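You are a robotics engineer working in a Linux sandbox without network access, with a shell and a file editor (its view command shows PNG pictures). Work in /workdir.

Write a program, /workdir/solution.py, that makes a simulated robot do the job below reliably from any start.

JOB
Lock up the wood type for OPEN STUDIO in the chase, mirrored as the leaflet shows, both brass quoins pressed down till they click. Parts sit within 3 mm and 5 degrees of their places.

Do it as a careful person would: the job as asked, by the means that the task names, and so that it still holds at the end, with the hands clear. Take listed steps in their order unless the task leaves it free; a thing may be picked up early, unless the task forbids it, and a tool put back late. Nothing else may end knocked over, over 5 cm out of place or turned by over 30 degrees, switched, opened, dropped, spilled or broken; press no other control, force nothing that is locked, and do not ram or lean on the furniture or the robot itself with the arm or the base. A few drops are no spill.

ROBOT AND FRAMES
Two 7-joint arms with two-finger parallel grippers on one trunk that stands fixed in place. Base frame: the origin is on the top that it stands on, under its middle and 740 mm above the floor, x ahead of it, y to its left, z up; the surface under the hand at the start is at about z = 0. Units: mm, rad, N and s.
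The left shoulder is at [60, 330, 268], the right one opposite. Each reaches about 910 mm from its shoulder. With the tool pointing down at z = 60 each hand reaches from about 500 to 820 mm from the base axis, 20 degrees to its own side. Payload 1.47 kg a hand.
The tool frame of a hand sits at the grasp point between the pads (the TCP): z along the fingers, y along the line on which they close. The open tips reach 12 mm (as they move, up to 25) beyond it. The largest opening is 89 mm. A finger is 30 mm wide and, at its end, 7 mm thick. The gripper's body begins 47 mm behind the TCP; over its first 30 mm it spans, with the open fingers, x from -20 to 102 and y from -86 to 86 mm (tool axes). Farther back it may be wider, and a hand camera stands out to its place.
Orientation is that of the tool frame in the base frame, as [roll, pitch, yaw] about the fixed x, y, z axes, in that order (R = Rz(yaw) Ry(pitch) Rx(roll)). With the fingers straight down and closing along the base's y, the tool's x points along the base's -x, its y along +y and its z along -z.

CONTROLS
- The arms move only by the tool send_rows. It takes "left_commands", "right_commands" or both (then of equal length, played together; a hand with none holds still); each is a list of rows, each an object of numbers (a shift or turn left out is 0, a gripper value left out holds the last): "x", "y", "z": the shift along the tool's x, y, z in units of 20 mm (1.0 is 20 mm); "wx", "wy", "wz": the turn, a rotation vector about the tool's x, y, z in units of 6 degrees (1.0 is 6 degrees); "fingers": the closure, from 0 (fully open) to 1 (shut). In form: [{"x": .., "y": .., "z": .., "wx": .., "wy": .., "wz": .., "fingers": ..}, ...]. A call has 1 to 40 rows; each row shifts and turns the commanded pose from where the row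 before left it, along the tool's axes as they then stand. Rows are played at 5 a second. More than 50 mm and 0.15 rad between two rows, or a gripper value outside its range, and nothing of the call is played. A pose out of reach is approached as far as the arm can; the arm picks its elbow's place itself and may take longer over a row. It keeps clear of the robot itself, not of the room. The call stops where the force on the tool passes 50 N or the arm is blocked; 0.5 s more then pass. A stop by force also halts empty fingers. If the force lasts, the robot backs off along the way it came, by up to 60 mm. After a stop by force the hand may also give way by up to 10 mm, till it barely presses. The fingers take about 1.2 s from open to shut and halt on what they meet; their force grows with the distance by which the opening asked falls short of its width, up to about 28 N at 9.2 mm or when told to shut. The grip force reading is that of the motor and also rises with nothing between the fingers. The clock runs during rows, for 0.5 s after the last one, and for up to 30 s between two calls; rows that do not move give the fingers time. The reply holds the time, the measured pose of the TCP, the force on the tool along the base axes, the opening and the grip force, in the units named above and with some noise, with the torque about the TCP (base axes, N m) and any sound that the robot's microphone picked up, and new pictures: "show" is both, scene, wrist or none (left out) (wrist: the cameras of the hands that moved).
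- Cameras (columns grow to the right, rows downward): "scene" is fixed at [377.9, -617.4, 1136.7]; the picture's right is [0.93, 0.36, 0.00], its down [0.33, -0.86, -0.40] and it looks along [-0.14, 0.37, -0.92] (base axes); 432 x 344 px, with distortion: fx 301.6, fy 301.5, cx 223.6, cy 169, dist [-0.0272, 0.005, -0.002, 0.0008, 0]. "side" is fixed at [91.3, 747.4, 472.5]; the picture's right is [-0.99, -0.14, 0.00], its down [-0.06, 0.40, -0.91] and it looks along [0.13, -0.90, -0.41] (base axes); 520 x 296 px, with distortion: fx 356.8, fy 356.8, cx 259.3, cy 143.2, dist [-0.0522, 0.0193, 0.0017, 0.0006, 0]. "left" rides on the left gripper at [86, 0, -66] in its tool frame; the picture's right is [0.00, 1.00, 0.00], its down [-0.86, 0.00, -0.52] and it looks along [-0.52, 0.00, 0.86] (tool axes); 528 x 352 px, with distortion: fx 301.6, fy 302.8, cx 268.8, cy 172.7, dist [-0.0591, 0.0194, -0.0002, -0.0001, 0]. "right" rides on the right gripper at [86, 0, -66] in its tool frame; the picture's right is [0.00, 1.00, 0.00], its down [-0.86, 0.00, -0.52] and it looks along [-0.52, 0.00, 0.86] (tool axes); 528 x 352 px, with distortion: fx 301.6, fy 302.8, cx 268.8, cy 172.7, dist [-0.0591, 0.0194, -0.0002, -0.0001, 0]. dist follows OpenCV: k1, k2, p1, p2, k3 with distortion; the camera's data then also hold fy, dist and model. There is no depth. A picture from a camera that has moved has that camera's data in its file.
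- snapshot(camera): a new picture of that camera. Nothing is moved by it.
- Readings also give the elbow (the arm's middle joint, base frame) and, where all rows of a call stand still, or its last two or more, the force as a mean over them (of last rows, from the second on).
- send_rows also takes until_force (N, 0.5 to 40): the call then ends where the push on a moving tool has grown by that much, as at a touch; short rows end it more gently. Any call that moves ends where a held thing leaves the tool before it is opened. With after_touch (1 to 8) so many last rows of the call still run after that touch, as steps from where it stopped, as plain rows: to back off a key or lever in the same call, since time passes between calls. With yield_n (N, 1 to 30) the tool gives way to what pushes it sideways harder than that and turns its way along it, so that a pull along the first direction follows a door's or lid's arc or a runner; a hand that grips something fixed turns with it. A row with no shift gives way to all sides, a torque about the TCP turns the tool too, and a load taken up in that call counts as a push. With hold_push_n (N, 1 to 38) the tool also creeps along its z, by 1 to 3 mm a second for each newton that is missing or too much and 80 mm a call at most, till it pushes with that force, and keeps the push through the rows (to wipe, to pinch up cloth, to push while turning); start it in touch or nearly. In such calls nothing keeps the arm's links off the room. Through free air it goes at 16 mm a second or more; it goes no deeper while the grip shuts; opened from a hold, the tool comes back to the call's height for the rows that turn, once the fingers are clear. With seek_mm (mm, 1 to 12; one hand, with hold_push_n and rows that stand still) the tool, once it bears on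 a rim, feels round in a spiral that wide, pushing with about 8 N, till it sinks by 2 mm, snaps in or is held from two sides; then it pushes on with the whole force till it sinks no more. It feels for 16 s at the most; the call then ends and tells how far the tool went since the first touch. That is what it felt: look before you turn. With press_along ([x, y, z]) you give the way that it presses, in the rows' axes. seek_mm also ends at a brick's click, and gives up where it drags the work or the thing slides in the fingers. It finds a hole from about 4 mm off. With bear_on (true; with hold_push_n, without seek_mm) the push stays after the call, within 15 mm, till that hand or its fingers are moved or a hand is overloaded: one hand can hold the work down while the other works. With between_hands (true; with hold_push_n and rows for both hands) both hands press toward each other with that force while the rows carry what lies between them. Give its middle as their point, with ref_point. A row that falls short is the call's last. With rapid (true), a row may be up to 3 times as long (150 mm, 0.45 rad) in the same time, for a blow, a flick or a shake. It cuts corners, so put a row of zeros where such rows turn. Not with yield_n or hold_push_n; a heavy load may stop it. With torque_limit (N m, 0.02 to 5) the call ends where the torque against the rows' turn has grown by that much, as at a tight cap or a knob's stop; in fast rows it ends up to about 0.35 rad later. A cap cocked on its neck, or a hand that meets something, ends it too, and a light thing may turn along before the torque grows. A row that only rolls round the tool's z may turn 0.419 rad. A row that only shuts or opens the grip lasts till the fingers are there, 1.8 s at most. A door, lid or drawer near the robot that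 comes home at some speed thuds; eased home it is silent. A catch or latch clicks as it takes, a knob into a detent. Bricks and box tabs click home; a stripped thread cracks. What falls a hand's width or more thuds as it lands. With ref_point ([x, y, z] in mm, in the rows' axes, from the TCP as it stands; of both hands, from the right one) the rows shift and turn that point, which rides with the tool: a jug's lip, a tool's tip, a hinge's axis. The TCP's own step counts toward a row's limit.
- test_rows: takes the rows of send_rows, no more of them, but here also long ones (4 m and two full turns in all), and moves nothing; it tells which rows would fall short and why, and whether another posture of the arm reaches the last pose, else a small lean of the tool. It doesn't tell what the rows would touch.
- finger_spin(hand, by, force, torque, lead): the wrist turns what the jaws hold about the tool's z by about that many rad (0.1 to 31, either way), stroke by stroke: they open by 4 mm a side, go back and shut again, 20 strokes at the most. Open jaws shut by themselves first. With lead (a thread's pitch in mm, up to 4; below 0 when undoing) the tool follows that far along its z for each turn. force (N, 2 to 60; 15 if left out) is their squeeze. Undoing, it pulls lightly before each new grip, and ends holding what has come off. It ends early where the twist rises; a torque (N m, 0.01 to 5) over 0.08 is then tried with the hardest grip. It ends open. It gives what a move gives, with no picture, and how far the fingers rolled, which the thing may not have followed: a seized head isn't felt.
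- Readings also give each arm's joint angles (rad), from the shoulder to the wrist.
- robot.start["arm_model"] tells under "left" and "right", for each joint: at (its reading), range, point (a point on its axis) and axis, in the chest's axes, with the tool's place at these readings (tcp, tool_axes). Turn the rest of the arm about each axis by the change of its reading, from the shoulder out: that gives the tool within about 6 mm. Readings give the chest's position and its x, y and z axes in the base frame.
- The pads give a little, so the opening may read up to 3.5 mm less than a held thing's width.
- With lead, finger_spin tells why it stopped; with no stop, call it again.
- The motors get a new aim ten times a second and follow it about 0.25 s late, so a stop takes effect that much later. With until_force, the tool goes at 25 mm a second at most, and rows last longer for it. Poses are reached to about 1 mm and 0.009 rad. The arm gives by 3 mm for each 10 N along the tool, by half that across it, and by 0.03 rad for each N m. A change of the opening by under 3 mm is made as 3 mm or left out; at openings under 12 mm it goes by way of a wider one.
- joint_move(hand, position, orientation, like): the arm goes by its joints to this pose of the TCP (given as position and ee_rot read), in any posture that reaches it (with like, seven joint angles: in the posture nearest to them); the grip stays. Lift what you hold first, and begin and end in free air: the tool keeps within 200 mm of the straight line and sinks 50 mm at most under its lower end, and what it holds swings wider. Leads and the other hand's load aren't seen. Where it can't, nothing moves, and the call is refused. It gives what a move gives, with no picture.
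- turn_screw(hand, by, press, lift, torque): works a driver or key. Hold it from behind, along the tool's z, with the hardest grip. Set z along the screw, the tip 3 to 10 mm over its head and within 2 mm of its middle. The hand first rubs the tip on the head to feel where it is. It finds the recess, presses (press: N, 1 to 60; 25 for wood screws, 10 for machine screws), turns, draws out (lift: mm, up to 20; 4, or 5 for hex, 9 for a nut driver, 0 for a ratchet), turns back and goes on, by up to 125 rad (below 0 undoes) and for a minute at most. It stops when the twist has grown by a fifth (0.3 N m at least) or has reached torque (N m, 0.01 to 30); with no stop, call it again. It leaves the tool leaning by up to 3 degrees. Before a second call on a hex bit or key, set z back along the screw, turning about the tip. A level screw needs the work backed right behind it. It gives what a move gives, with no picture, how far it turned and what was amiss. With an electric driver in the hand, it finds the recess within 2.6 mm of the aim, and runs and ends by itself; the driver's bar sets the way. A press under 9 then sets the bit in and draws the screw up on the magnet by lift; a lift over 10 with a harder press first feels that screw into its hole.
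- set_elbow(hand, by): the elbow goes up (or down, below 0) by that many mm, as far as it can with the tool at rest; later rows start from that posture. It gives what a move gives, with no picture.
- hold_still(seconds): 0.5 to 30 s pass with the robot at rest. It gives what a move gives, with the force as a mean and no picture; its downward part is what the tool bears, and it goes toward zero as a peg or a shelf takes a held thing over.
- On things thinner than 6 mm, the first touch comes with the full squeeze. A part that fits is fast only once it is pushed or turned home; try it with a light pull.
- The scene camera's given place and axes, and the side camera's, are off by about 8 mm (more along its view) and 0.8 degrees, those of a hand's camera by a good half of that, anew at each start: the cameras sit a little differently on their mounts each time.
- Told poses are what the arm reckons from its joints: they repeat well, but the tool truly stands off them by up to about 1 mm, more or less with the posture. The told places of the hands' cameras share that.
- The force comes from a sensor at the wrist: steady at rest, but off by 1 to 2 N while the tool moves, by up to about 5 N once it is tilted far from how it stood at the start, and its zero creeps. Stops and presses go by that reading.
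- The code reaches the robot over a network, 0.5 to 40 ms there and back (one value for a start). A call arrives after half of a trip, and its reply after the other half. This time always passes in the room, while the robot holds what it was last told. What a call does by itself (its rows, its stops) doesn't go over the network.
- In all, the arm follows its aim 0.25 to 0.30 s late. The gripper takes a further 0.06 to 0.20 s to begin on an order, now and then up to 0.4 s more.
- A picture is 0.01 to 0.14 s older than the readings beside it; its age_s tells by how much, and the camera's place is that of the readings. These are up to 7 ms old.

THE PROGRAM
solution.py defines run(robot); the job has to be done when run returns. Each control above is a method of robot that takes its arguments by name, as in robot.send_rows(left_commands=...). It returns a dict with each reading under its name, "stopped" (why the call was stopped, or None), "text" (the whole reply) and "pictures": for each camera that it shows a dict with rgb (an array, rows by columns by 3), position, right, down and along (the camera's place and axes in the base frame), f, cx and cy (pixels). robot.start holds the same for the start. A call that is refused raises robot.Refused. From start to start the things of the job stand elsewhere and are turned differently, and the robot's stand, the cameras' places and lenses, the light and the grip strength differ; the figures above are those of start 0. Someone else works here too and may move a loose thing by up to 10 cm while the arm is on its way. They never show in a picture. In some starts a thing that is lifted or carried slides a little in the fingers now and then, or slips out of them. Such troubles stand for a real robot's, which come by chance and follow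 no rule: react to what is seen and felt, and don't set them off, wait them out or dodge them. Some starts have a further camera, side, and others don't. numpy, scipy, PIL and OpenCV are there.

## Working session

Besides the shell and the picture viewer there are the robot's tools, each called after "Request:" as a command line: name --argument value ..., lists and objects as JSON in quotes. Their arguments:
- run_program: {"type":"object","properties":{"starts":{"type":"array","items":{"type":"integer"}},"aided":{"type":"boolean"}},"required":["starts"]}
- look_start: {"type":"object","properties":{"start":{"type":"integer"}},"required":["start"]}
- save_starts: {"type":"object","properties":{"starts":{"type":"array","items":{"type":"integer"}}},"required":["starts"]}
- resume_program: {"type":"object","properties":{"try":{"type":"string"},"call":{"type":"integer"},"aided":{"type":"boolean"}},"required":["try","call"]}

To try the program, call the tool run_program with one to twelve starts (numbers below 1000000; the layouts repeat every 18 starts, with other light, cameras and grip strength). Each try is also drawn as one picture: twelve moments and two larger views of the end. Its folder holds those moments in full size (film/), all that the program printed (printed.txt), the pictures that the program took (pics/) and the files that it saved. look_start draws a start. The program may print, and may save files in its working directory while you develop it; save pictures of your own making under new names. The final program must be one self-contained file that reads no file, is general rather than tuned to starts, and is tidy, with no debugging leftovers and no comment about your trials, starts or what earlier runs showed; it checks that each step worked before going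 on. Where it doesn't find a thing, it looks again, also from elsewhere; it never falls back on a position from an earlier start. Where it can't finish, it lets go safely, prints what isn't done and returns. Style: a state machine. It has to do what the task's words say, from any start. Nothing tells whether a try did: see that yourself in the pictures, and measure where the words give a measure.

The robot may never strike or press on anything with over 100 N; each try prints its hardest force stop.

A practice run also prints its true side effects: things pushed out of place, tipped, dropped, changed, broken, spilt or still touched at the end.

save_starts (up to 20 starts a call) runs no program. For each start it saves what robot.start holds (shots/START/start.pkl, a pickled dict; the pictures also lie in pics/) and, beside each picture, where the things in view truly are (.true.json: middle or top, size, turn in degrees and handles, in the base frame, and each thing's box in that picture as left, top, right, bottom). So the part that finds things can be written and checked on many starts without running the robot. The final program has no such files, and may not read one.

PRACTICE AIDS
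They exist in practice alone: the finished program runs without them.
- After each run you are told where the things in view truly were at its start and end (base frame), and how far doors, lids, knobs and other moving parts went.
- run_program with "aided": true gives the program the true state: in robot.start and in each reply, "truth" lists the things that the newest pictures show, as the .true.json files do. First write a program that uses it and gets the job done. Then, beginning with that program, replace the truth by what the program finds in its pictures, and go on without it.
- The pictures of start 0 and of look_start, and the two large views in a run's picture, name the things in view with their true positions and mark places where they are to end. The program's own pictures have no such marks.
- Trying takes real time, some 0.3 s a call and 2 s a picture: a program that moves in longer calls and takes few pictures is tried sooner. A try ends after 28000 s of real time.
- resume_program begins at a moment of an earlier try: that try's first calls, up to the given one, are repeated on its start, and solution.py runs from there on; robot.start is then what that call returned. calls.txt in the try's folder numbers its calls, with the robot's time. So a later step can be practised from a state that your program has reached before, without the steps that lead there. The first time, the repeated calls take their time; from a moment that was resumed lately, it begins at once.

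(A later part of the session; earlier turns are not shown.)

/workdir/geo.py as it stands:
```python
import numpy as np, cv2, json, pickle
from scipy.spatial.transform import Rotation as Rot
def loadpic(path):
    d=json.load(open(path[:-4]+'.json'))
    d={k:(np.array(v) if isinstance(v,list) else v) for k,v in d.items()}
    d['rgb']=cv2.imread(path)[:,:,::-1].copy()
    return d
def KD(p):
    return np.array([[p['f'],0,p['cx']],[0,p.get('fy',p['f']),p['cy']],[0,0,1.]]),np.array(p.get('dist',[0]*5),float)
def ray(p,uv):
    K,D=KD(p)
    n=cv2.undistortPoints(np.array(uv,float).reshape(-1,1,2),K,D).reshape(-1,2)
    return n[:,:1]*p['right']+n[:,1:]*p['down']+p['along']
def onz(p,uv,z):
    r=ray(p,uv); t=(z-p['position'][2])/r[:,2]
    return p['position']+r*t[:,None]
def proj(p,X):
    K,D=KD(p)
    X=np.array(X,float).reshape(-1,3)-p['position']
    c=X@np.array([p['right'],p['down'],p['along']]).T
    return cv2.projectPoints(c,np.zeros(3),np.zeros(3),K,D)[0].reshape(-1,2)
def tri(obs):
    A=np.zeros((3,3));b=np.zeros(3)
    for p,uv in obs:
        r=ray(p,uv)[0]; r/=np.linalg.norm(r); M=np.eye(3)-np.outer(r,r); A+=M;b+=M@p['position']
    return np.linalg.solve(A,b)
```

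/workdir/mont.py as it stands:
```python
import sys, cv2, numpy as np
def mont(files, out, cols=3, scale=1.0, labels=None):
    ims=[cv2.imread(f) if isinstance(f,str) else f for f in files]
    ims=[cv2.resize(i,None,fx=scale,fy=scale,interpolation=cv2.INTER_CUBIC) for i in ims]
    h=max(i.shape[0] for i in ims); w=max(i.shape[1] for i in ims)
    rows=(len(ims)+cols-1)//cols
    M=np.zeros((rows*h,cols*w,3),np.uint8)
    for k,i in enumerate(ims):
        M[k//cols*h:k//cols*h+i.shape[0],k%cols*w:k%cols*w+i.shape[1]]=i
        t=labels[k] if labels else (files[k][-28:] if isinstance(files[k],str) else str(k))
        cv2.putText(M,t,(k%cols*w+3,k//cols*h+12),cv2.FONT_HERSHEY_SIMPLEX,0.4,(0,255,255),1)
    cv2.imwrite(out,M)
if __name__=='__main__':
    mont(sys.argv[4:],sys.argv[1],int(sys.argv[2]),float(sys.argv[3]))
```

Request:
run_program --starts '[28,29,30,31,32,33,34,35,40,42,43,23]'

```text
start 28: the program ran to its end; ended at 1040 s after 566 calls; force stops 0; side effects: none; picture: runs/020_start28/film.png
truly, at the start (base frame, mm): star block middle [158.0, 250.0, 12.0], turned -67.0 degrees; letter o block middle [194.0, -66.0, 12.0], turned -49.0 degrees; letter p block middle [238.0, 470.0, 12.0], turned -177.0 degrees; letter e block middle [454.0, -248.0, 12.0], turned -57.0 degrees; letter n block middle [300.0, 387.0, 12.0], turned 149.0 degrees; star block middle [433.0, -398.0, 12.0], turned 102.0 degrees; letter s block middle [559.0, -102.0, 12.0], turned -117.0 degrees; letter t block middle [313.0, 212.0, 12.0], turned 43.0 degrees; letter u block middle [115.0, -197.0, 12.0], turned -50.0 degrees; letter d block middle [151.0, 6.0, 12.0], turned 178.0 degrees; letter i block middle [552.0, 32.0, 12.0], turned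 5.0 degrees; letter o block middle [157.0, 184.0, 12.0], turned 39.0 degrees; thin reglet middle [469.0, 283.0, 6.0], turned 122.0 degrees; long spacing bar middle [312.0, -158.0, 9.0], turned 180.0 degrees; short spacing bar middle [440.0, 464.0, 9.0], turned -156.0 degrees; short quoin middle [300.0, -319.0, 8.0], turned -98.0 degrees
truly, at the end (base frame, mm): star block middle [419.0, -56.0, 32.0], turned -90.0 degrees; letter o block middle [419.0, -30.0, 32.0], turned -90.0 degrees; letter p block middle [419.0, -1.0, 32.0], turned -90.0 degrees; letter e block middle [419.0, 25.0, 32.0], turned -90.0 degrees; letter n block middle [419.0, 53.0, 32.0], turned 90.0 degrees; star block middle [419.0, 80.0, 32.0], turned 90.0 degrees; letter s block middle [357.0, -52.0, 32.0], turned -90.0 degrees; letter t block middle [356.0, -25.0, 32.0], turned -90.0 degrees; letter u block middle [356.0, 3.0, 32.0], turned -90.0 degrees; letter d block middle [356.0, 33.0, 32.0], turned -90.0 degrees; letter i block middle [356.0, 54.0, 32.0], turned -90.0 degrees; letter o block middle [356.0, 76.0, 32.0], turned 90.0 degrees; thin reglet middle [388.0, 12.0, 29.0], turned -90.0 degrees; long spacing bar middle [322.0, 12.0, 29.0], turned -90.0 degrees; short spacing bar middle [387.0, 100.0, 29.0], turned 180.0 degrees; short quoin middle [388.0, 118.0, 31.0], turned -90.0 degrees
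APPROACH: the right hand finds no way to [156. 183. 133.]
END calls 566 pics 85 clock 1040 wall 591 cpu 67 troubles 1

start 29: the program ran to its end; ended at 930 s after 509 calls; force stops 0; side effects: none; picture: runs/020_start29/film.png
truly, at the start (base frame, mm): star block middle [507.0, 182.0, 12.0], turned -86.0 degrees; letter o block middle [407.0, -617.0, 12.0], turned -163.0 degrees; letter p block middle [204.0, 44.0, 12.0], turned -178.0 degrees; letter e block middle [451.0, -364.0, 12.0], turned -154.0 degrees; letter n block middle [519.0, 22.0, 12.0], turned 131.0 degrees; star block middle [374.0, -442.0, 12.0], turned 144.0 degrees; letter s block middle [177.0, -99.0, 12.0], turned 43.0 degrees; letter t block middle [308.0, 25.0, 12.0], turned 50.0 degrees; letter u block middle [317.0, -517.0, 12.0], turned 23.0 degrees; letter d block middle [386.0, 47.0, 12.0], turned 134.0 degrees; letter i block middle [195.0, -628.0, 12.0], turned 130.0 degrees; letter o block middle [269.0, 99.0, 12.0], turned -33.0 degrees; thin reglet middle [208.0, 216.0, 6.0], turned 146.0 degrees; long spacing bar middle [113.0, -506.0, 9.0], turned 38.0 degrees; short spacing bar middle [368.0, 150.0, 9.0], turned -72.0 degrees; short quoin middle [401.0, -512.0, 8.0], turned -63.0 degrees
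truly, at the end (base frame, mm): star block middle [419.0, -120.0, 32.0], turned -90.0 degrees; letter o block middle [419.0, -230.0, 32.0], turned -90.0 degrees; letter p block middle [419.0, -201.0, 32.0], turned -90.0 degrees; letter e block middle [419.0, -175.0, 32.0], turned -90.0 degrees; letter n block middle [419.0, -147.0, 32.0], turned 90.0 degrees; star block middle [419.0, -256.0, 32.0], turned -90.0 degrees; letter s block middle [357.0, -252.0, 32.0], turned 90.0 degrees; letter t block middle [357.0, -225.0, 32.0], turned -90.0 degrees; letter u block middle [357.0, -197.0, 32.0], turned -90.0 degrees; letter d block middle [357.0, -167.0, 32.0], turned -90.0 degrees; letter i block middle [357.0, -146.0, 32.0], turned -90.0 degrees; letter o block middle [356.0, -124.0, 32.0], turned -90.0 degrees; thin reglet middle [388.0, -188.0, 29.0], turned -90.0 degrees; long spacing bar middle [323.0, -188.0, 29.0], turned 90.0 degrees; short spacing bar middle [384.0, -100.0, 29.0], turned 180.0 degrees; short quoin middle [388.0, -82.0, 31.0], turned 90.0 degrees
SET_IN: the left hand stopped on its way: stopped in row 17 (left hand): the held thing left the tool; the commanded pose is now the measured one
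END calls 509 pics 79 clock 930 wall 531 cpu 56 troubles 1

start 30: the program ran to its end; ended at 946 s after 510 calls; force stops 0; side effects: none; picture: runs/020_start30/film.png
truly, at the start (base frame, mm): star block middle [546.0, 454.0, 12.0], turned -102.0 degrees; letter o block middle [523.0, -133.0, 12.0], turned -145.0 degrees; letter p block middle [186.0, 229.0, 12.0], turned -153.0 degrees; letter e block middle [281.0, -46.0, 12.0], turned -127.0 degrees; letter n block middle [153.0, 402.0, 12.0], turned -35.0 degrees; star block middle [208.0, 139.0, 12.0], turned 168.0 degrees; letter s block middle [222.0, -194.0, 12.0], turned 84.0 degrees; letter t block middle [398.0, 404.0, 12.0], turned -15.0 degrees; letter u block middle [356.0, -356.0, 12.0], turned 83.0 degrees; letter d block middle [263.0, 345.0, 12.0], turned 82.0 degrees; letter i block middle [398.0, -176.0, 12.0], turned 54.0 degrees; letter o block middle [312.0, 539.0, 12.0], turned -10.0 degrees; thin reglet middle [515.0, 207.0, 6.0], turned -80.0 degrees; long spacing bar middle [500.0, -23.0, 9.0], turned -172.0 degrees; short spacing bar middle [483.0, 368.0, 9.0], turned 90.0 degrees; short quoin middle [194.0, -25.0, 8.0], turned 128.0 degrees
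truly, at the end (base frame, mm): star block middle [419.0, 180.0, 32.0], turned -90.0 degrees; letter o block middle [419.0, 70.0, 32.0], turned -90.0 degrees; letter p block middle [419.0, 99.0, 32.0], turned -90.0 degrees; letter e block middle [419.0, 125.0, 32.0], turned -90.0 degrees; letter n block middle [419.0, 154.0, 32.0], turned -90.0 degrees; star block middle [419.0, 44.0, 32.0], turned 90.0 degrees; letter s block middle [357.0, 48.0, 32.0], turned 90.0 degrees; letter t block middle [357.0, 75.0, 32.0], turned -90.0 degrees; letter u block middle [357.0, 103.0, 32.0], turned -90.0 degrees; letter d block middle [357.0, 133.0, 32.0], turned -90.0 degrees; letter i block middle [357.0, 154.0, 32.0], turned 90.0 degrees; letter o block middle [357.0, 176.0, 32.0], turned -90.0 degrees; thin reglet middle [388.0, 112.0, 29.0], turned 90.0 degrees; long spacing bar middle [323.0, 112.0, 29.0], turned -90.0 degrees; short spacing bar middle [387.0, 200.0, 29.0], turned 180.0 degrees; short quoin middle [388.0, 218.0, 31.0], turned -90.0 degrees
END calls 510 pics 80 clock 946 wall 556 cpu 66 troubles 0

start 31: the program ran to its end; ended at 989 s after 530 calls; force stops 0; side effects: none; picture: runs/020_start31/film.png
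truly, at the start (base frame, mm): star block middle [501.0, 123.0, 12.0], turned -180.0 degrees; letter o block middle [240.0, -309.0, 12.0], turned 117.0 degrees; letter p block middle [325.0, 371.0, 12.0], turned 158.0 degrees; letter e block middle [106.0, 95.0, 12.0], turned -89.0 degrees; letter n block middle [447.0, 376.0, 12.0], turned 120.0 degrees; star block middle [97.0, 3.0, 12.0], turned -157.0 degrees; letter s block middle [502.0, -166.0, 12.0], turned 144.0 degrees; letter t block middle [447.0, 313.0, 12.0], turned 69.0 degrees; letter u block middle [486.0, -18.0, 12.0], turned 50.0 degrees; letter d block middle [143.0, 505.0, 12.0], turned 172.0 degrees; letter i block middle [412.0, -220.0, 12.0], turned 128.0 degrees; letter o block middle [286.0, 508.0, 12.0], turned -68.0 degrees; thin reglet middle [462.0, 590.0, 6.0], turned -109.0 degrees; long spacing bar middle [377.0, -89.0, 9.0], turned -116.0 degrees; short spacing bar middle [486.0, 453.0, 9.0], turned -171.0 degrees; short quoin middle [133.0, -191.0, 8.0], turned -17.0 degrees
truly, at the end (base frame, mm): star block middle [369.0, 44.0, 32.0], turned -90.0 degrees; letter o block middle [307.0, 176.0, 32.0], turned 90.0 degrees; letter p block middle [369.0, 99.0, 32.0], turned -90.0 degrees; letter e block middle [369.0, 125.0, 32.0], turned -90.0 degrees; letter n block middle [369.0, 153.0, 32.0], turned 90.0 degrees; star block middle [369.0, 180.0, 32.0], turned -90.0 degrees; letter s block middle [307.0, 48.0, 32.0], turned -90.0 degrees; letter t block middle [307.0, 75.0, 32.0], turned -90.0 degrees; letter u block middle [307.0, 103.0, 32.0], turned -90.0 degrees; letter d block middle [307.0, 133.0, 32.0], turned -90.0 degrees; letter i block middle [307.0, 154.0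, 32.0], turned 90.0 degrees; letter o block middle [369.0, 70.0, 32.0], turned -90.0 degrees; thin reglet middle [338.0, 112.0, 29.0], turned 90.0 degrees; long spacing bar middle [273.0, 113.0, 29.0], turned -90.0 degrees; short spacing bar middle [338.0, 200.0, 29.0], turned -180.0 degrees; short quoin middle [338.0, 218.0, 31.0], turned -90.0 degrees
END calls 530 pics 80 clock 989 wall 559 cpu 59 troubles 0

start 32: the program ran to its end; ended at 988 s after 548 calls; force stops 0; side effects: none; picture: runs/020_start32/film.png
truly, at the start (base frame, mm): star block middle [242.0, 423.0, 12.0], turned 146.0 degrees; letter o block middle [197.0, -211.0, 12.0], turned 2.0 degrees; letter p block middle [202.0, 186.0, 12.0], turned 111.0 degrees; letter e block middle [106.0, -191.0, 12.0], turned -49.0 degrees; letter n block middle [181.0, 250.0, 12.0], turned 88.0 degrees; star block middle [400.0, -83.0, 12.0], turned 73.0 degrees; letter s block middle [518.0, -39.0, 12.0], turned -68.0 degrees; letter t block middle [157.0, 545.0, 12.0], turned 92.0 degrees; letter u block middle [531.0, -111.0, 12.0], turned 39.0 degrees; letter d block middle [405.0, 529.0, 12.0], turned 47.0 degrees; letter i block middle [258.0, -292.0, 12.0], turned -85.0 degrees; letter o block middle [381.0, 446.0, 12.0], turned 37.0 degrees; thin reglet middle [522.0, 293.0, 6.0], turned -103.0 degrees; long spacing bar middle [512.0, -220.0, 9.0], turned -149.0 degrees; short spacing bar middle [570.0, 444.0, 9.0], turned -49.0 degrees; short quoin middle [168.0, -101.0, 8.0], turned -45.0 degrees
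truly, at the end (base frame, mm): star block middle [419.0, 180.0, 32.0], turned 90.0 degrees; letter o block middle [357.0, 176.0, 32.0], turned 90.0 degrees; letter p block middle [419.0, 99.0, 32.0], turned -90.0 degrees; letter e block middle [419.0, 125.0, 32.0], turned -90.0 degrees; letter n block middle [419.0, 153.0, 32.0], turned 90.0 degrees; star block middle [419.0, 44.0, 32.0], turned 90.0 degrees; letter s block middle [357.0, 48.0, 32.0], turned -90.0 degrees; letter t block middle [357.0, 75.0, 32.0], turned -90.0 degrees; letter u block middle [357.0, 103.0, 32.0], turned -90.0 degrees; letter d block middle [357.0, 133.0, 32.0], turned -90.0 degrees; letter i block middle [357.0, 154.0, 32.0], turned -90.0 degrees; letter o block middle [419.0, 70.0, 32.0], turned -90.0 degrees; thin reglet middle [388.0, 112.0, 29.0], turned 90.0 degrees; long spacing bar middle [323.0, 112.0, 29.0], turned -90.0 degrees; short spacing bar middle [388.0, 200.0, 29.0], turned 180.0 degrees; short quoin middle [388.0, 218.0, 31.0], turned -90.0 degrees
PICK: the jaws did not close on the O
APPROACH: the right hand stopped on its way: out of reach
APPROACH: the right hand finds no way to [204. 179. 131.]
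APPROACH: the right hand finds no way to [186. 251. 132.]
SET_IN: the U met something on its way down
SET_ASIDE: the left hand stopped on its way: stopped in row 6 (left hand): the held thing left the tool; the commanded pose is now the measured one
END calls 548 pics 83 clock 988 wall 565 cpu 63 troubles 6

start 33: the program ran to its end; ended at 906 s after 484 calls; force stops 0; side effects: none; picture: runs/020_start33/film.png
truly, at the start (base frame, mm): star block middle [204.0, 66.0, 12.0], turned 37.0 degrees; letter o block middle [200.0, -257.0, 12.0], turned 136.0 degrees; letter p block middle [553.0, 83.0, 12.0], turned 147.0 degrees; letter e block middle [514.0, -211.0, 12.0], turned 134.0 degrees; letter n block middle [118.0, 127.0, 12.0], turned -62.0 degrees; star block middle [296.0, -464.0, 12.0], turned -157.0 degrees; letter s block middle [529.0, -107.0, 12.0], turned -155.0 degrees; letter t block middle [483.0, 391.0, 12.0], turned 153.0 degrees; letter u block middle [481.0, -300.0, 12.0], turned -106.0 degrees; letter d block middle [468.0, 317.0, 12.0], turned 165.0 degrees; letter i block middle [305.0, -162.0, 12.0], turned 147.0 degrees; letter o block middle [298.0, 254.0, 12.0], turned -64.0 degrees; thin reglet middle [549.0, 283.0, 6.0], turned -81.0 degrees; long spacing bar middle [180.0, -135.0, 9.0], turned -57.0 degrees; short spacing bar middle [214.0, 333.0, 9.0], turned -89.0 degrees; short quoin middle [266.0, -266.0, 8.0], turned 103.0 degrees
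truly, at the end (base frame, mm): star block middle [419.0, -56.0, 32.0], turned 90.0 degrees; letter o block middle [419.0, -30.0, 32.0], turned 90.0 degrees; letter p block middle [419.0, -1.0, 32.0], turned -90.0 degrees; letter e block middle [419.0, 25.0, 32.0], turned -90.0 degrees; letter n block middle [419.0, 53.0, 32.0], turned -90.0 degrees; star block middle [419.0, 80.0, 32.0], turned -90.0 degrees; letter s block middle [357.0, -52.0, 32.0], turned -90.0 degrees; letter t block middle [357.0, -25.0, 32.0], turned -90.0 degrees; letter u block middle [356.0, 3.0, 32.0], turned -90.0 degrees; letter d block middle [356.0, 33.0, 32.0], turned -90.0 degrees; letter i block middle [356.0, 54.0, 32.0], turned 90.0 degrees; letter o block middle [356.0, 76.0, 32.0], turned -90.0 degrees; thin reglet middle [387.0, 12.0, 29.0], turned 90.0 degrees; long spacing bar middle [322.0, 12.0, 29.0], turned -90.0 degrees; short spacing bar middle [387.0, 100.0, 29.0], turned 180.0 degrees; short quoin middle [388.0, 118.0, 31.0], turned 90.0 degrees
APPROACH: the left hand finds no way to [ 204. -256.  132.]
END calls 484 pics 72 clock 906 wall 516 cpu 56 troubles 1

start 34: the program ran to its end; ended at 975 s after 525 calls; force stops 0; side effects: none; picture: runs/020_start34/film.png
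truly, at the start (base frame, mm): star block middle [528.0, 469.0, 12.0], turned 72.0 degrees; letter o block middle [115.0, -75.0, 12.0], turned -172.0 degrees; letter p block middle [240.0, 601.0, 12.0], turned 144.0 degrees; letter e block middle [548.0, -10.0, 12.0], turned -116.0 degrees; letter n block middle [326.0, 674.0, 12.0], turned -174.0 degrees; star block middle [190.0, 290.0, 12.0], turned 3.0 degrees; letter s block middle [539.0, 250.0, 12.0], turned 44.0 degrees; letter t block middle [247.0, 12.0, 12.0], turned -11.0 degrees; letter u block middle [298.0, -193.0, 12.0], turned -121.0 degrees; letter d block middle [362.0, 433.0, 12.0], turned 56.0 degrees; letter i block middle [409.0, -62.0, 12.0], turned -150.0 degrees; letter o block middle [190.0, 391.0, 12.0], turned -148.0 degrees; thin reglet middle [471.0, 629.0, 6.0], turned 131.0 degrees; long spacing bar middle [438.0, -161.0, 9.0], turned 35.0 degrees; short spacing bar middle [297.0, 516.0, 9.0], turned 87.0 degrees; short quoin middle [331.0, 11.0, 8.0], turned 63.0 degrees
truly, at the end (base frame, mm): star block middle [419.0, 280.0, 32.0], turned 90.0 degrees; letter o block middle [419.0, 170.0, 32.0], turned -90.0 degrees; letter p block middle [419.0, 199.0, 32.0], turned -90.0 degrees; letter e block middle [419.0, 225.0, 32.0], turned -90.0 degrees; letter n block middle [419.0, 253.0, 32.0], turned 90.0 degrees; star block middle [419.0, 144.0, 32.0], turned -90.0 degrees; letter s block middle [357.0, 148.0, 32.0], turned 90.0 degrees; letter t block middle [357.0, 175.0, 32.0], turned -90.0 degrees; letter u block middle [357.0, 203.0, 32.0], turned -90.0 degrees; letter d block middle [357.0, 233.0, 32.0], turned -90.0 degrees; letter i block middle [357.0, 254.0, 32.0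], turned -90.0 degrees; letter o block middle [357.0, 276.0, 32.0], turned -90.0 degrees; thin reglet middle [388.0, 212.0, 29.0], turned -90.0 degrees; long spacing bar middle [323.0, 212.0, 29.0], turned 90.0 degrees; short spacing bar middle [387.0, 300.0, 29.0], turned 0.0 degrees; short quoin middle [388.0, 318.0, 31.0], turned 90.0 degrees
SET_ASIDE: the left hand stopped on its way: stopped in row 4 (left hand): the held thing left the tool; the commanded pose is now the measured one
SET_IN: the left hand stopped on its way: stopped in row 32 (left hand): the held thing left the tool; the commanded pose is now the measured one
PICK: the left hand could not rise: stopped in row 7 (left hand): the held thing left the tool; the commanded pose is now the measured one
END calls 525 pics 81 clock 975 wall 558 cpu 67 troubles 3

start 35: the program ran to its end; ended at 1008 s after 532 calls; force stops 0; side effects: none; picture: runs/020_start35/film.png
truly, at the start (base frame, mm): star block middle [323.0, 135.0, 12.0], turned 158.0 degrees; letter o block middle [525.0, -290.0, 12.0], turned 2.0 degrees; letter p block middle [280.0, 236.0, 12.0], turned 179.0 degrees; letter e block middle [534.0, -221.0, 12.0], turned 157.0 degrees; letter n block middle [678.0, 150.0, 12.0], turned 48.0 degrees; star block middle [199.0, -356.0, 12.0], turned 98.0 degrees; letter s block middle [186.0, -265.0, 12.0], turned 106.0 degrees; letter t block middle [141.0, 175.0, 12.0], turned -53.0 degrees; letter u block middle [384.0, -337.0, 12.0], turned 4.0 degrees; letter d block middle [192.0, 8.0, 12.0], turned -118.0 degrees; letter i block middle [236.0, -431.0, 12.0], turned 113.0 degrees; letter o block middle [525.0, 254.0, 12.0], turned -124.0 degrees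; thin reglet middle [438.0, 459.0, 6.0], turned -37.0 degrees; long spacing bar middle [435.0, -335.0, 9.0], turned -97.0 degrees; short spacing bar middle [492.0, 149.0, 9.0], turned 78.0 degrees; short quoin middle [259.0, -245.0, 8.0], turned 136.0 degrees
truly, at the end (base frame, mm): star block middle [419.0, -156.0, 32.0], turned 90.0 degrees; letter o block middle [419.0, -130.0, 32.0], turned 90.0 degrees; letter p block middle [419.0, -101.0, 32.0], turned -90.0 degrees; letter e block middle [419.0, -75.0, 32.0], turned -90.0 degrees; letter n block middle [419.0, -47.0, 32.0], turned -90.0 degrees; star block middle [419.0, -20.0, 32.0], turned 90.0 degrees; letter s block middle [356.0, -152.0, 32.0], turned 90.0 degrees; letter t block middle [356.0, -125.0, 32.0], turned -90.0 degrees; letter u block middle [356.0, -97.0, 32.0], turned -90.0 degrees; letter d block middle [356.0, -67.0, 32.0], turned -90.0 degrees; letter i block middle [356.0, -46.0, 32.0], turned -90.0 degrees; letter o block middle [356.0, -24.0, 32.0], turned -90.0 degrees; thin reglet middle [387.0, -88.0, 29.0], turned 90.0 degrees; long spacing bar middle [322.0, -87.0, 29.0], turned -90.0 degrees; short spacing bar middle [387.0, 0.0, 29.0], turned 0.0 degrees; short quoin middle [388.0, 18.0, 31.0], turned -90.0 degrees
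APPROACH: the left hand finds no way to [ 190. -264.  132.]
PICK: the right hand could not rise: None
RECOVER: the right hand could not rise: None
END calls 532 pics 79 clock 1008 wall 554 cpu 59 troubles 3

start 40: the program ran to its end; ended at 976 s after 526 calls; force stops 1, the hardest at 50 N; side effects: none; picture: runs/020_start40/film.png
truly, at the start (base frame, mm): star block middle [260.0, 230.0, 12.0], turned -108.0 degrees; letter o block middle [517.0, -289.0, 12.0], turned -43.0 degrees; letter p block middle [295.0, 497.0, 12.0], turned 142.0 degrees; letter e block middle [527.0, -137.0, 12.0], turned -128.0 degrees; letter n block middle [102.0, 190.0, 12.0], turned -164.0 degrees; star block middle [389.0, -332.0, 12.0], turned 162.0 degrees; letter s block middle [228.0, -180.0, 12.0], turned 144.0 degrees; letter t block middle [373.0, 498.0, 12.0], turned -172.0 degrees; letter u block middle [299.0, -182.0, 12.0], turned -51.0 degrees; letter d block middle [412.0, 264.0, 12.0], turned 164.0 degrees; letter i block middle [521.0, -211.0, 12.0], turned 1.0 degrees; letter o block middle [408.0, 353.0, 12.0], turned -173.0 degrees; thin reglet middle [536.0, 192.0, 6.0], turned 103.0 degrees; long spacing bar middle [102.0, -148.0, 9.0], turned -31.0 degrees; short spacing bar middle [594.0, 347.0, 9.0], turned 53.0 degrees; short quoin middle [400.0, -202.0, 8.0], turned 38.0 degrees
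truly, at the end (base frame, mm): star block middle [419.0, -56.0, 32.0], turned -90.0 degrees; letter o block middle [419.0, -30.0, 32.0], turned -90.0 degrees; letter p block middle [419.0, -1.0, 32.0], turned -90.0 degrees; letter e block middle [419.0, 25.0, 32.0], turned -90.0 degrees; letter n block middle [419.0, 53.0, 32.0], turned -90.0 degrees; star block middle [419.0, 80.0, 32.0], turned -90.0 degrees; letter s block middle [357.0, -52.0, 32.0], turned 90.0 degrees; letter t block middle [356.0, -25.0, 32.0], turned -90.0 degrees; letter u block middle [356.0, 3.0, 32.0], turned -90.0 degrees; letter d block middle [356.0, 33.0, 32.0], turned -90.0 degrees; letter i block middle [356.0, 54.0, 32.0], turned -90.0 degrees; letter o block middle [356.0, 76.0, 32.0], turned 90.0 degrees; thin reglet middle [388.0, 12.0, 29.0], turned -90.0 degrees; long spacing bar middle [322.0, 12.0, 29.0], turned 90.0 degrees; short spacing bar middle [387.0, 100.0, 29.0], turned 0.0 degrees; short quoin middle [388.0, 118.0, 31.0], turned 90.0 degrees
PICK: the jaws did not close on the P
END calls 526 pics 79 clock 976 wall 554 cpu 58 troubles 1

start 42: the program ran to its end; ended at 812 s after 493 calls; force stops 0; side effects: none; picture: runs/020_start42/film.png
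truly, at the start (base frame, mm): star block middle [191.0, 372.0, 12.0], turned 82.0 degrees; letter o block middle [164.0, -214.0, 12.0], turned -107.0 degrees; letter p block middle [204.0, 436.0, 12.0], turned -83.0 degrees; letter e block middle [280.0, -238.0, 12.0], turned 126.0 degrees; letter n block middle [295.0, 370.0, 12.0], turned -82.0 degrees; star block middle [392.0, -178.0, 12.0], turned 95.0 degrees; letter s block middle [142.0, 138.0, 12.0], turned -45.0 degrees; letter t block middle [298.0, 631.0, 12.0], turned 20.0 degrees; letter u block middle [271.0, -23.0, 12.0], turned -57.0 degrees; letter d block middle [122.0, 207.0, 12.0], turned -86.0 degrees; letter i block middle [348.0, 7.0, 12.0], turned -97.0 degrees; letter o block middle [558.0, 511.0, 12.0], turned 67.0 degrees; thin reglet middle [395.0, 586.0, 6.0], turned -60.0 degrees; long spacing bar middle [105.0, -86.0, 9.0], turned 172.0 degrees; short spacing bar middle [431.0, 429.0, 9.0], turned 107.0 degrees; short quoin middle [331.0, -138.0, 8.0], turned 94.0 degrees
truly, at the end (base frame, mm): star block middle [369.0, 94.0, 32.0], turned 90.0 degrees; letter o block middle [307.0, 226.0, 32.0], turned -90.0 degrees; letter p block middle [369.0, 149.0, 32.0], turned -90.0 degrees; letter e block middle [369.0, 175.0, 32.0], turned -90.0 degrees; letter n block middle [369.0, 203.0, 32.0], turned -90.0 degrees; star block middle [369.0, 230.0, 32.0], turned 90.0 degrees; letter s block middle [306.0, 98.0, 32.0], turned -90.0 degrees; letter t block middle [306.0, 125.0, 32.0], turned -90.0 degrees; letter u block middle [288.0, 153.0, 32.0], turned -90.0 degrees; letter d block middle [306.0, 183.0, 32.0], turned -90.0 degrees; letter i block middle [306.0, 204.0, 32.0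], turned -90.0 degrees; letter o block middle [369.0, 120.0, 32.0], turned 90.0 degrees; thin reglet middle [337.0, 163.0, 29.0], turned 90.0 degrees; long spacing bar middle [560.0, -221.0, 9.0], turned 110.0 degrees; short spacing bar middle [431.0, 429.0, 9.0], turned 107.0 degrees; short quoin middle [331.0, -138.0, 8.0], turned 94.0 degrees
PUSH_HOME: row 12 steps farther than a row can; nothing moved
PUSH_HOME: row 12 steps farther than a row can; nothing moved
PUSH_HOME: row 12 steps farther than a row can; nothing moved
PUSH_HOME: row 12 steps farther than a row can; nothing moved
PUSH_HOME: row 12 steps farther than a row can; nothing moved
PUSH_HOME: row 12 steps farther than a row can; nothing moved
PUSH_HOME: row 12 steps farther than a row can; nothing moved
SET_IN: the long bar cannot go in as it is held
SET_IN: the long bar cannot go in as it is held
SET_IN: the long bar cannot go in as it is held
SET_IN: the long bar cannot go in as it is held
SET_IN: the long bar cannot go in as it is held
not done: the U is 18.7 mm and 0 degrees off
not done: the long bar is not in the chase
END calls 493 pics 67 clock 812 wall 479 cpu 57 troubles 12

start 43: the program ran to its end; ended at 942 s after 507 calls; force stops 0; side effects: none; picture: runs/020_start43/film.png
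truly, at the start (base frame, mm): star block middle [431.0, 158.0, 12.0], turned -35.0 degrees; letter o block middle [381.0, -527.0, 12.0], turned -148.0 degrees; letter p block middle [319.0, 155.0, 12.0], turned 6.0 degrees; letter e block middle [297.0, -404.0, 12.0], turned 176.0 degrees; letter n block middle [378.0, 15.0, 12.0], turned -50.0 degrees; star block middle [199.0, -262.0, 12.0], turned 79.0 degrees; letter s block middle [218.0, -389.0, 12.0], turned 94.0 degrees; letter t block middle [234.0, 23.0, 12.0], turned 164.0 degrees; letter u block middle [407.0, -382.0, 12.0], turned -172.0 degrees; letter d block middle [450.0, 13.0, 12.0], turned 177.0 degrees; letter i block middle [259.0, -456.0, 12.0], turned 97.0 degrees; letter o block middle [264.0, 242.0, 12.0], turned 15.0 degrees; thin reglet middle [424.0, 275.0, 6.0], turned -21.0 degrees; long spacing bar middle [525.0, -430.0, 9.0], turned 127.0 degrees; short spacing bar middle [552.0, -200.0, 9.0], turned 99.0 degrees; short quoin middle [73.0, -532.0, 8.0], turned 14.0 degrees
truly, at the end (base frame, mm): star block middle [419.0, -120.0, 32.0], turned -90.0 degrees; letter o block middle [419.0, -230.0, 32.0], turned -90.0 degrees; letter p block middle [419.0, -201.0, 32.0], turned -90.0 degrees; letter e block middle [419.0, -175.0, 32.0], turned -90.0 degrees; letter n block middle [419.0, -147.0, 32.0], turned -90.0 degrees; star block middle [419.0, -256.0, 32.0], turned 90.0 degrees; letter s block middle [357.0, -252.0, 32.0], turned 90.0 degrees; letter t block middle [357.0, -225.0, 32.0], turned -90.0 degrees; letter u block middle [357.0, -197.0, 32.0], turned -90.0 degrees; letter d block middle [357.0, -167.0, 32.0], turned -90.0 degrees; letter i block middle [357.0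, -146.0, 32.0], turned -90.0 degrees; letter o block middle [357.0, -124.0, 32.0], turned -90.0 degrees; thin reglet middle [388.0, -188.0, 29.0], turned 90.0 degrees; long spacing bar middle [323.0, -188.0, 29.0], turned 90.0 degrees; short spacing bar middle [387.0, -100.0, 29.0], turned 180.0 degrees; short quoin middle [388.0, -82.0, 31.0], turned 90.0 degrees
PICK: the right hand could not rise: stopped in row 6 (right hand): the held thing left the tool; the commanded pose is now the measured one
PICK: the right hand could not rise: stopped in row 6 (right hand): the held thing left the tool; the commanded pose is now the measured one
END calls 507 pics 80 clock 942 wall 524 cpu 62 troubles 2

start 23: the program ran to its end; ended at 882 s after 469 calls; force stops 0; side effects: none; picture: runs/020_start23/film.png
truly, at the start (base frame, mm): star block middle [128.0, 223.0, 12.0], turned 19.0 degrees; letter o block middle [327.0, -57.0, 12.0], turned 4.0 degrees; letter p block middle [431.0, 439.0, 12.0], turned 89.0 degrees; letter e block middle [319.0, -168.0, 12.0], turned 52.0 degrees; letter n block middle [430.0, 573.0, 12.0], turned 159.0 degrees; star block middle [417.0, -306.0, 12.0], turned 129.0 degrees; letter s block middle [534.0, -143.0, 12.0], turned 104.0 degrees; letter t block middle [200.0, 174.0, 12.0], turned -74.0 degrees; letter u block middle [173.0, 40.0, 12.0], turned -147.0 degrees; letter d block middle [352.0, 455.0, 12.0], turned -138.0 degrees; letter i block middle [292.0, -335.0, 12.0], turned 17.0 degrees; letter o block middle [177.0, 503.0, 12.0], turned 119.0 degrees; thin reglet middle [460.0, 339.0, 6.0], turned 144.0 degrees; long spacing bar middle [432.0, -96.0, 9.0], turned 117.0 degrees; short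 spacing bar middle [537.0, 161.0, 9.0], turned 63.0 degrees; short quoin middle [494.0, -211.0, 8.0], turned -136.0 degrees
truly, at the end (base frame, mm): star block middle [419.0, 44.0, 32.0], turned 90.0 degrees; letter o block middle [419.0, 70.0, 32.0], turned 90.0 degrees; letter p block middle [419.0, 99.0, 32.0], turned -90.0 degrees; letter e block middle [419.0, 125.0, 32.0], turned -90.0 degrees; letter n block middle [419.0, 153.0, 32.0], turned 90.0 degrees; star block middle [419.0, 180.0, 32.0], turned -90.0 degrees; letter s block middle [357.0, 48.0, 32.0], turned 90.0 degrees; letter t block middle [357.0, 75.0, 32.0], turned -90.0 degrees; letter u block middle [357.0, 103.0, 32.0], turned -90.0 degrees; letter d block middle [357.0, 133.0, 32.0], turned -90.0 degrees; letter i block middle [357.0, 154.0, 32.0], turned 90.0 degrees; letter o block middle [357.0, 176.0, 32.0], turned 90.0 degrees; thin reglet middle [388.0, 112.0, 29.0], turned -90.0 degrees; long spacing bar middle [323.0, 112.0, 29.0], turned 90.0 degrees; short spacing bar middle [387.0, 200.0, 29.0], turned 0.0 degrees; short quoin middle [388.0, 218.0, 31.0], turned -90.0 degrees
PUSH_HOME: the finger met something behind the short bar
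END calls 469 pics 73 clock 882 wall 489 cpu 54 troubles 1
```

```bash
cd /workdir && ls runs/020_start29; for s in 28 29 30 31 32 33 34 35 40 43 23; do echo -n "$s:$(grep -c snap runs/020_start$s/out.txt) "; done; echo; grep -n "short bar" runs/020_start29/out.txt | cut -c1-60 | head -20; awk '/SET_IN short bar/{f=1} f' runs/020_start29/out.txt | head -16 | cut -c1-200; echo; grep -n -B3 -A6 "50 N\|passed\|too large\|force on the tool" runs/020_start40/out.txt | cut -c1-260 | head -30
```

```text
calls.txt
film
film.png
log.pkl
out.txt
pics
printed.txt
snaps.pkl
solution.py
trace.pkl
28:2 29:2 30:2 31:2 32:2 33:2 34:2 35:2 40:2 43:2 23:2 
10:  loose N(520,21):0.79 D(387,47):0.83 short bar(367,149):
69:  loose D(387,48):0.81 short bar(367,149):0.80 long quoin
100:  loose D(387,48):0.81 short bar(367,149):0.80 long quoi
171:#394 t=717 APPROACH short bar [left]
172:  short bar at [366.5 148.7   9. ] up [-0. -0.  1.] scor
173:#396 t=721 PICK short bar [left]
174:#400 t=728 SET_IN short bar [left]
175:  in hand short bar moved [-0.8 -0.1  2. ] turned [-0.1 
176:#405 t=736 PUSH_HOME short bar [left]
180:  forme O(-0.6,-0.0,0.3|0.81) long bar(0.0,0.0,0.2|0.66)
181:#415 t=751 PUSH_HOME short bar [left]
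183:  forme O(-0.1,-0.0,0.2|0.83) long bar(0.0,0.0,0.2|0.66)
185:  forme star(0.0,0.0,0.0|0.83) O(0.0,0.0,0.5|0.83) P(-0.
201:  forme long bar(0.0,0.0,0.2|0.66) short bar(-0.0,-1.5,0
203:  forme star(0.0,0.0,0.0|0.83) O(0.0,-0.1,0.3|0.83) P(-0
227:  forme short bar(-0.0,-1.5,0.3|0.76) long quoin(0.0,0.0
229:  forme star(0.0,0.0,0.0|0.82) O(0.0,0.0,0.4|0.82) P(-0.
#400 t=728 SET_IN short bar [left]
  in hand short bar moved [-0.8 -0.1  2. ] turned [-0.1 -0.4  0.4] score 0.79 w 18.0
#405 t=736 PUSH_HOME short bar [left]
    #407 set_elbow left t=740.0 at [384.1, -96.9, 83.2] F [0.3, 0.4, -0.2] w 24.8   [  28.   26.   27.  111.  -14.   47. -118.]
    #412 send_rows left t=746.3 at [318.0, -88.0, 59.4] F [0.2, 0.6, 0.5] w 4.0 stopped in row 3 (left hand): TOUCH  
    #413 send_rows left t=747.5 at [318.1, -88.1, 59.4] F [0.2, 0.6, 0.4] w 4.0 stopped in row 3 (left hand): TOUCH  
  forme O(-0.6,-0.0,0.3|0.81) long bar(0.0,0.0,0.2|0.66) short bar(-2.4,-1.0,0.0|0.79) off [0.2 0.5 0. ]
#415 t=751 PUSH_HOME short bar [left]
    #420 send_rows left t=760.3 at [385.8, -133.0, 52.1] F [0.3, 1.5, 0.2] w 88.8 stopped in row 13 (left hand): TOUCH  
  forme O(-0.1,-0.0,0.2|0.83) long bar(0.0,0.0,0.2|0.66) short bar(-0.0,-1.5,0.3|0.76) off [-0.2  0.   0. ]
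#422 t=764 INSPECT long quoin [left]
  forme star(0.0,0.0,0.0|0.83) O(0.0,0.0,0.5|0.83) P(-0.0,-0.0,0.1|0.79) E(0.0,0.0,0.0|0.82) N(-0.1,-0.0,0.3|0.81) star(0.0,0.0,0.2|0.79) reglet(0.0,0.0,0.3|0.83) S(0.0,0.0,0.4|0.86) T(0.0,0.0,0.1|0.8
#424 t=766 APPROACH long quoin [left]
  long quoin at [449.9 120.6   7.7] up [-1.  0. -0.] score 0.85 left w56.0 o72.0 lean 30 rest True q [-34.  17.  -8. 113.  27.  72.  39.] -> PICK
#426 t=770 PICK long quoin [left]
#430 t=778 SET_ASIDE long quoin [left]

140-    #316 send_rows left t=578.3 at [337.7, 37.6, 51.4] F [0.2, 1.1, -0.3] w 49.9 stopped in row 17 (left hand): TOUCH  
141-#318 t=580 PUSH_HOME D [left]
142-    #324 send_rows left t=590.4 at [327.3, 42.0, 60.7] F [-2.4, -0.3, 0.3] w 4.3 stopped in row 23 (left hand): TOUCH  
143:    #325 send_rows left t=591.2 at [325.7, 41.3, 64.1] F [-1.2, 0.9, 4.1] w 4.3 stopped in row 2 (left hand): the force on the tool passed its limit at 50 N (the readings are from after the stop)  
144-  forme T(0.0,-0.2,0.5|0.82) U(0.0,-0.5,0.1|0.88) D(0.0,0.0,0.3|0.84) off [-0.2 -0.2  0. ]
145-#326 t=593 APPROACH I [left]
146-    #329 joint_move left t=601.0 at [210.8, 701.6, 201.8] F [-0.4, -0.3, 0.2] w 88.8   [-68. -11.  -0. 133.  -0.  58. 120.]
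147-  I at [ 520.3 -211.6   11.5] up [ 0. -0.  1.] score 0.85 right w50.0 o66.0 lean 0 rest False q [-29.   9.  45. 126.  -8.  48.  21.] -> PICK
148-#331 t=605 PICK I [right]
149-#335 t=612 SET_IN I [right]
```

```bash
cd /workdir && grep -n -m1 -B10 -A4 "steps farther" runs/020_start42/out.txt | cut -c1-200; echo; grep -n -m1 -B6 -A16 "could not rise" runs/020_start35/out.txt | cut -c1-220
```

```text
109-    #260 send_rows left t=489.3 at [277.4, 132.0, 60.6] F [-2.2, 0.0, 0.5] w 3.9 stopped in row 22 (left hand): TOUCH  
110-  forme reglet(-0.6,0.0,0.1|0.85) S(0.0,0.0,0.3|0.85) T(0.0,0.0,0.6|0.82) off [-0.3 -0.4  0. ]
111-#262 t=493 APPROACH U [left]
112-  U at [271.1 -23.4  11.5] up [-0.  0.  1.] score 0.88 left w50.0 o66.0 lean 0 rest False q [-44.  -3. -15. 138.  -1.  45.  -1.] -> PICK
113-#264 t=498 PICK U [left]
114-#268 t=506 SET_IN U [left]
115-  in hand U moved [-0.7  0.  -0.2] turned [ 0.3 -0.6 -0.4] score 0.74 w 49.9
116-    #273 send_rows left t=515.1 at [288.2, 156.7, 51.2] F [0.1, 1.0, 0.1] w 49.9 stopped in row 14 (left hand): TOUCH  
117-#275 t=517 PUSH_HOME U [left]
118-    #279 joint_move left t=525.9 at [212.1, 700.6, 200.2] F [-0.2, 0.0, -0.3] w 88.9   [-66. -11.  -2. 134.  -1.  57. -53.]
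119:PUSH_HOME: row 12 steps farther than a row can; nothing moved
120-#281 t=526 RECOVER U [right]
121-#283 t=528 PUSH_HOME U [right]
122-PUSH_HOME: row 12 steps farther than a row can; nothing moved
123-#287 t=529 RECOVER U [right]

119-    #270 send_rows right t=520.4 at [327.4, -151.2, 60.9] F [-1.4, -0.6, 0.3] w 4.3 stopped in row 21 (right hand): TOUCH  
120-  forme star(-0.1,-0.0,0.4|0.85) reglet(0.0,0.0,0.2|0.78) S(-0.3,-0.0,0.4|0.87) off [0.4 0.2 0. ]
121-#272 t=524 APPROACH T [right]
122-  T at [142.2 175.2  11.5] up [-0.  0.  1.] score 0.92 right w50.0 o66.0 lean 0 rest False q [ 48.  18.  36. 115. -14.  51. 144.] -> PICK
123-#274 t=529 PICK T [right]
124-    #278 send_rows right t=536.7 at [137.9, 180.9, 81.1] F [0.8, 0.0, 0.3] w 50.0  {'right hand out of reach, approached as far as the arm can': 'row 7 (row 7: the arm would meet the other arm; short by 8.0 mm and 0.
125:PICK: the right hand could not rise: None
126-#278 t=537 RECOVER T [right]
127-    #282 send_rows right t=541.5 at [138.2, 180.5, 83.9] F [1.0, 0.0, 0.0] w 50.0  {'right hand out of reach, approached as far as the arm can': 'row 2 (row 2: the arm would meet the other arm; short by 4.0 mm and 0.
128-RECOVER: the right hand could not rise: None
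129-#282 t=542 RECOVER T [right]
130-#288 t=547 SET_ASIDE T [right]
131-  in hand T moved [ 0.1 -0.2  0.6] turned [ 0.1  1.1 -0. ] score 0.83 w 50.0
132-    #292 send_rows right t=553.5 at [226.0, 204.8, 31.6] F [1.0, 0.1, 1.1] w 50.0 stopped in row 14 (right hand): TOUCH  
133-#294 t=556 APPROACH T [right]
134-  T at [229.7 199.6  11.5] up [-0.  0.  1.] score 0.93 right w50.0 o66.0 lean 0 rest False q [ 47.  26.  29. 103. -15.  55. 143.] -> PICK
135-#296 t=557 PICK T [right]
136-#300 t=566 SET_IN T [right]
137-  in hand T moved [-0.  -0.2 -0. ] turned [ 0.2  0.6 -0. ] score 0.85 w 50.0
138-    #305 send_rows right t=575.3 at [338.5, -119.6, 51.7] F [0.9, 1.0, 0.0] w 50.0 stopped in row 13 (right hand): TOUCH  
139-#307 t=577 PUSH_HOME T [right]
140-    #313 send_rows right t=587.4 at [327.4, -119.7, 60.7] F [-1.2, 0.1, 0.0] w 4.3 stopped in row 22 (right hand): TOUCH  
141-  forme reglet(0.0,0.0,0.2|0.78) S(-0.2,-0.0,0.4|0.86) T(0.0,0.0,0.6|0.89) off [-0.1  0.7  0. ]
```

```bash
cd /workdir && cat tr.py | head -20; python3 tr.py 20:40 319 326 t | cut -c1-420; echo; python3 tr.py 20:29 406 414 | cut -c1-250; python3 show.py 20:29 n414 n421 n423 plain
```

```text
import sys,pickle,glob,numpy as np
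np.set_printoptions(precision=1,suppress=True,linewidth=220)
r,_,st=sys.argv[1].partition(':'); d=glob.glob(f'runs/{int(r):03d}_start{st or "*"}')[0]
for n,h,k,op,o,a,goal,told,ok,F,w,text in pickle.load(open(d+'/trace.pkl','rb')):
    if int(sys.argv[2])<=n<=int(sys.argv[3]): print(n,h,k,op,o,'from',a[:3,3],'goal',goal[:3,3],'err',(told-goal)[:3,3],ok,F,w,text[-700:].replace('\n',' | ') if len(sys.argv)>4 else '')
319 left 4 None {} from [337.6  39.7  51.5] goal [337.7  40.   79.7] err [0.8 0.4 0.3] True [-0.1, -0.3, 0.0] 55.9 
321 left 3 4.0 {} from [338.5  40.4  80. ] goal [301.7  41.9  82.5] err [ 0.3 -0.3  0.1] True [0.0, -0.4, 0.2] 4.3 
322 left 2 None {} from [302.   41.6  82.6] goal [301.7  41.9  71.5] err [0.5 0.8 0.3] True [-0.3, -0.4, 0.3] 4.3 
323 left 4 None {'until_force': 5} from [302.2  42.7  71.8] goal [301.7  41.9  61. ] err [-0.1  0.2  0.4] True [-0.2, -0.6, 0.0] 4.3 
324 left 24 None {'until_force': 4} from [301.6  42.1  61.4] goal [331.   41.7  61. ] err [-3.7  0.3 -0.3] False [-2.4, -0.3, 0.3] 4.3 -1.7, -0.075, 2.529, 2.524, 0.084, 0.56, 2.325] | left_elbow: [97.9, 270.1, 557.1] | right_position: [212.0, -701.1, 200.5] | right_ee_rot: [3.138, -0.009, -0.674] | right_contact_force: [-0.3, 0.2, 0.1] | right_moment: [0.0, -0.02, 0.0] | right_width: 88.8 | right_grasp_force: 0.0 | 
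325 left 4 None {} from [327.3  42.   60.7] goal [318.8  42.   85.7] err [  6.9  -0.7 -21.6] False [-1.2, 0.9, 4.1] 4.3 .565, 2.346] | left_elbow: [97.0, 274.0, 558.0] | right_position: [212.0, -701.1, 200.5] | right_ee_rot: [3.138, -0.009, -0.674] | right_contact_force: [-0.2, 0.2, 0.0] | right_moment: [0.0, -0.01, 0.0] | right_width: 88.8 | right_grasp_force: 0.1 | right_joint angles: [-1.189, -0.202, 0.005, 2.34, 
326 left 7 88.8 {'show': 'wrist'} from [325.7  41.3  64.1] goal [355.7  34.1 160.7] err [-1.   0.9 -1.9] True [-0.3, -0.3, 0.0] 88.8 

406 left 3 None {} from [384.  -96.5  70.5] goal [384.2 -96.6  83. ] err [ 0.2  0.1 -0.1] True [0.2, 0.0, 0.1] 24.8 
409 left 12 4.0 {} from [384.1 -96.9  83.2] goal [317.3 -88.2  82.5] err [ 0.3 -0.3  0.1] True [0.3, 0.3, -0.3] 4.0 
410 left 2 None {} from [317.6 -88.5  82.6] goal [317.3 -88.2  71.5] err [-0.2  1.  -0.6] True [0.3, 0.4, 0.0] 4.0 
411 left 4 None {'until_force': 5} from [317.1 -87.2  70.9] goal [317.3 -88.2  59. ] err [-0.1  0.4  0.6] True [0.6, 0.3, 0.8] 4.0 
412 left 21 None {'until_force': 4} from [317.2 -87.8  59.6] goal [331.2 -88.3  59. ] err [-13.2   0.3   0.4] False [0.2, 0.6, 0.5] 4.0 
413 left 24 None {'until_force': 4} from [318.  -88.   59.4] goal [331.2 -88.3  59. ] err [-13.1   0.2   0.4] False [0.2, 0.6, 0.4] 4.0 
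414 left 4 None {} from [318.1 -88.1  59.4] goal [317.3 -88.1  84.4] err [-0.4  0.6 -0.8] True [0.2, 0.3, 0.0] 4.0 
```

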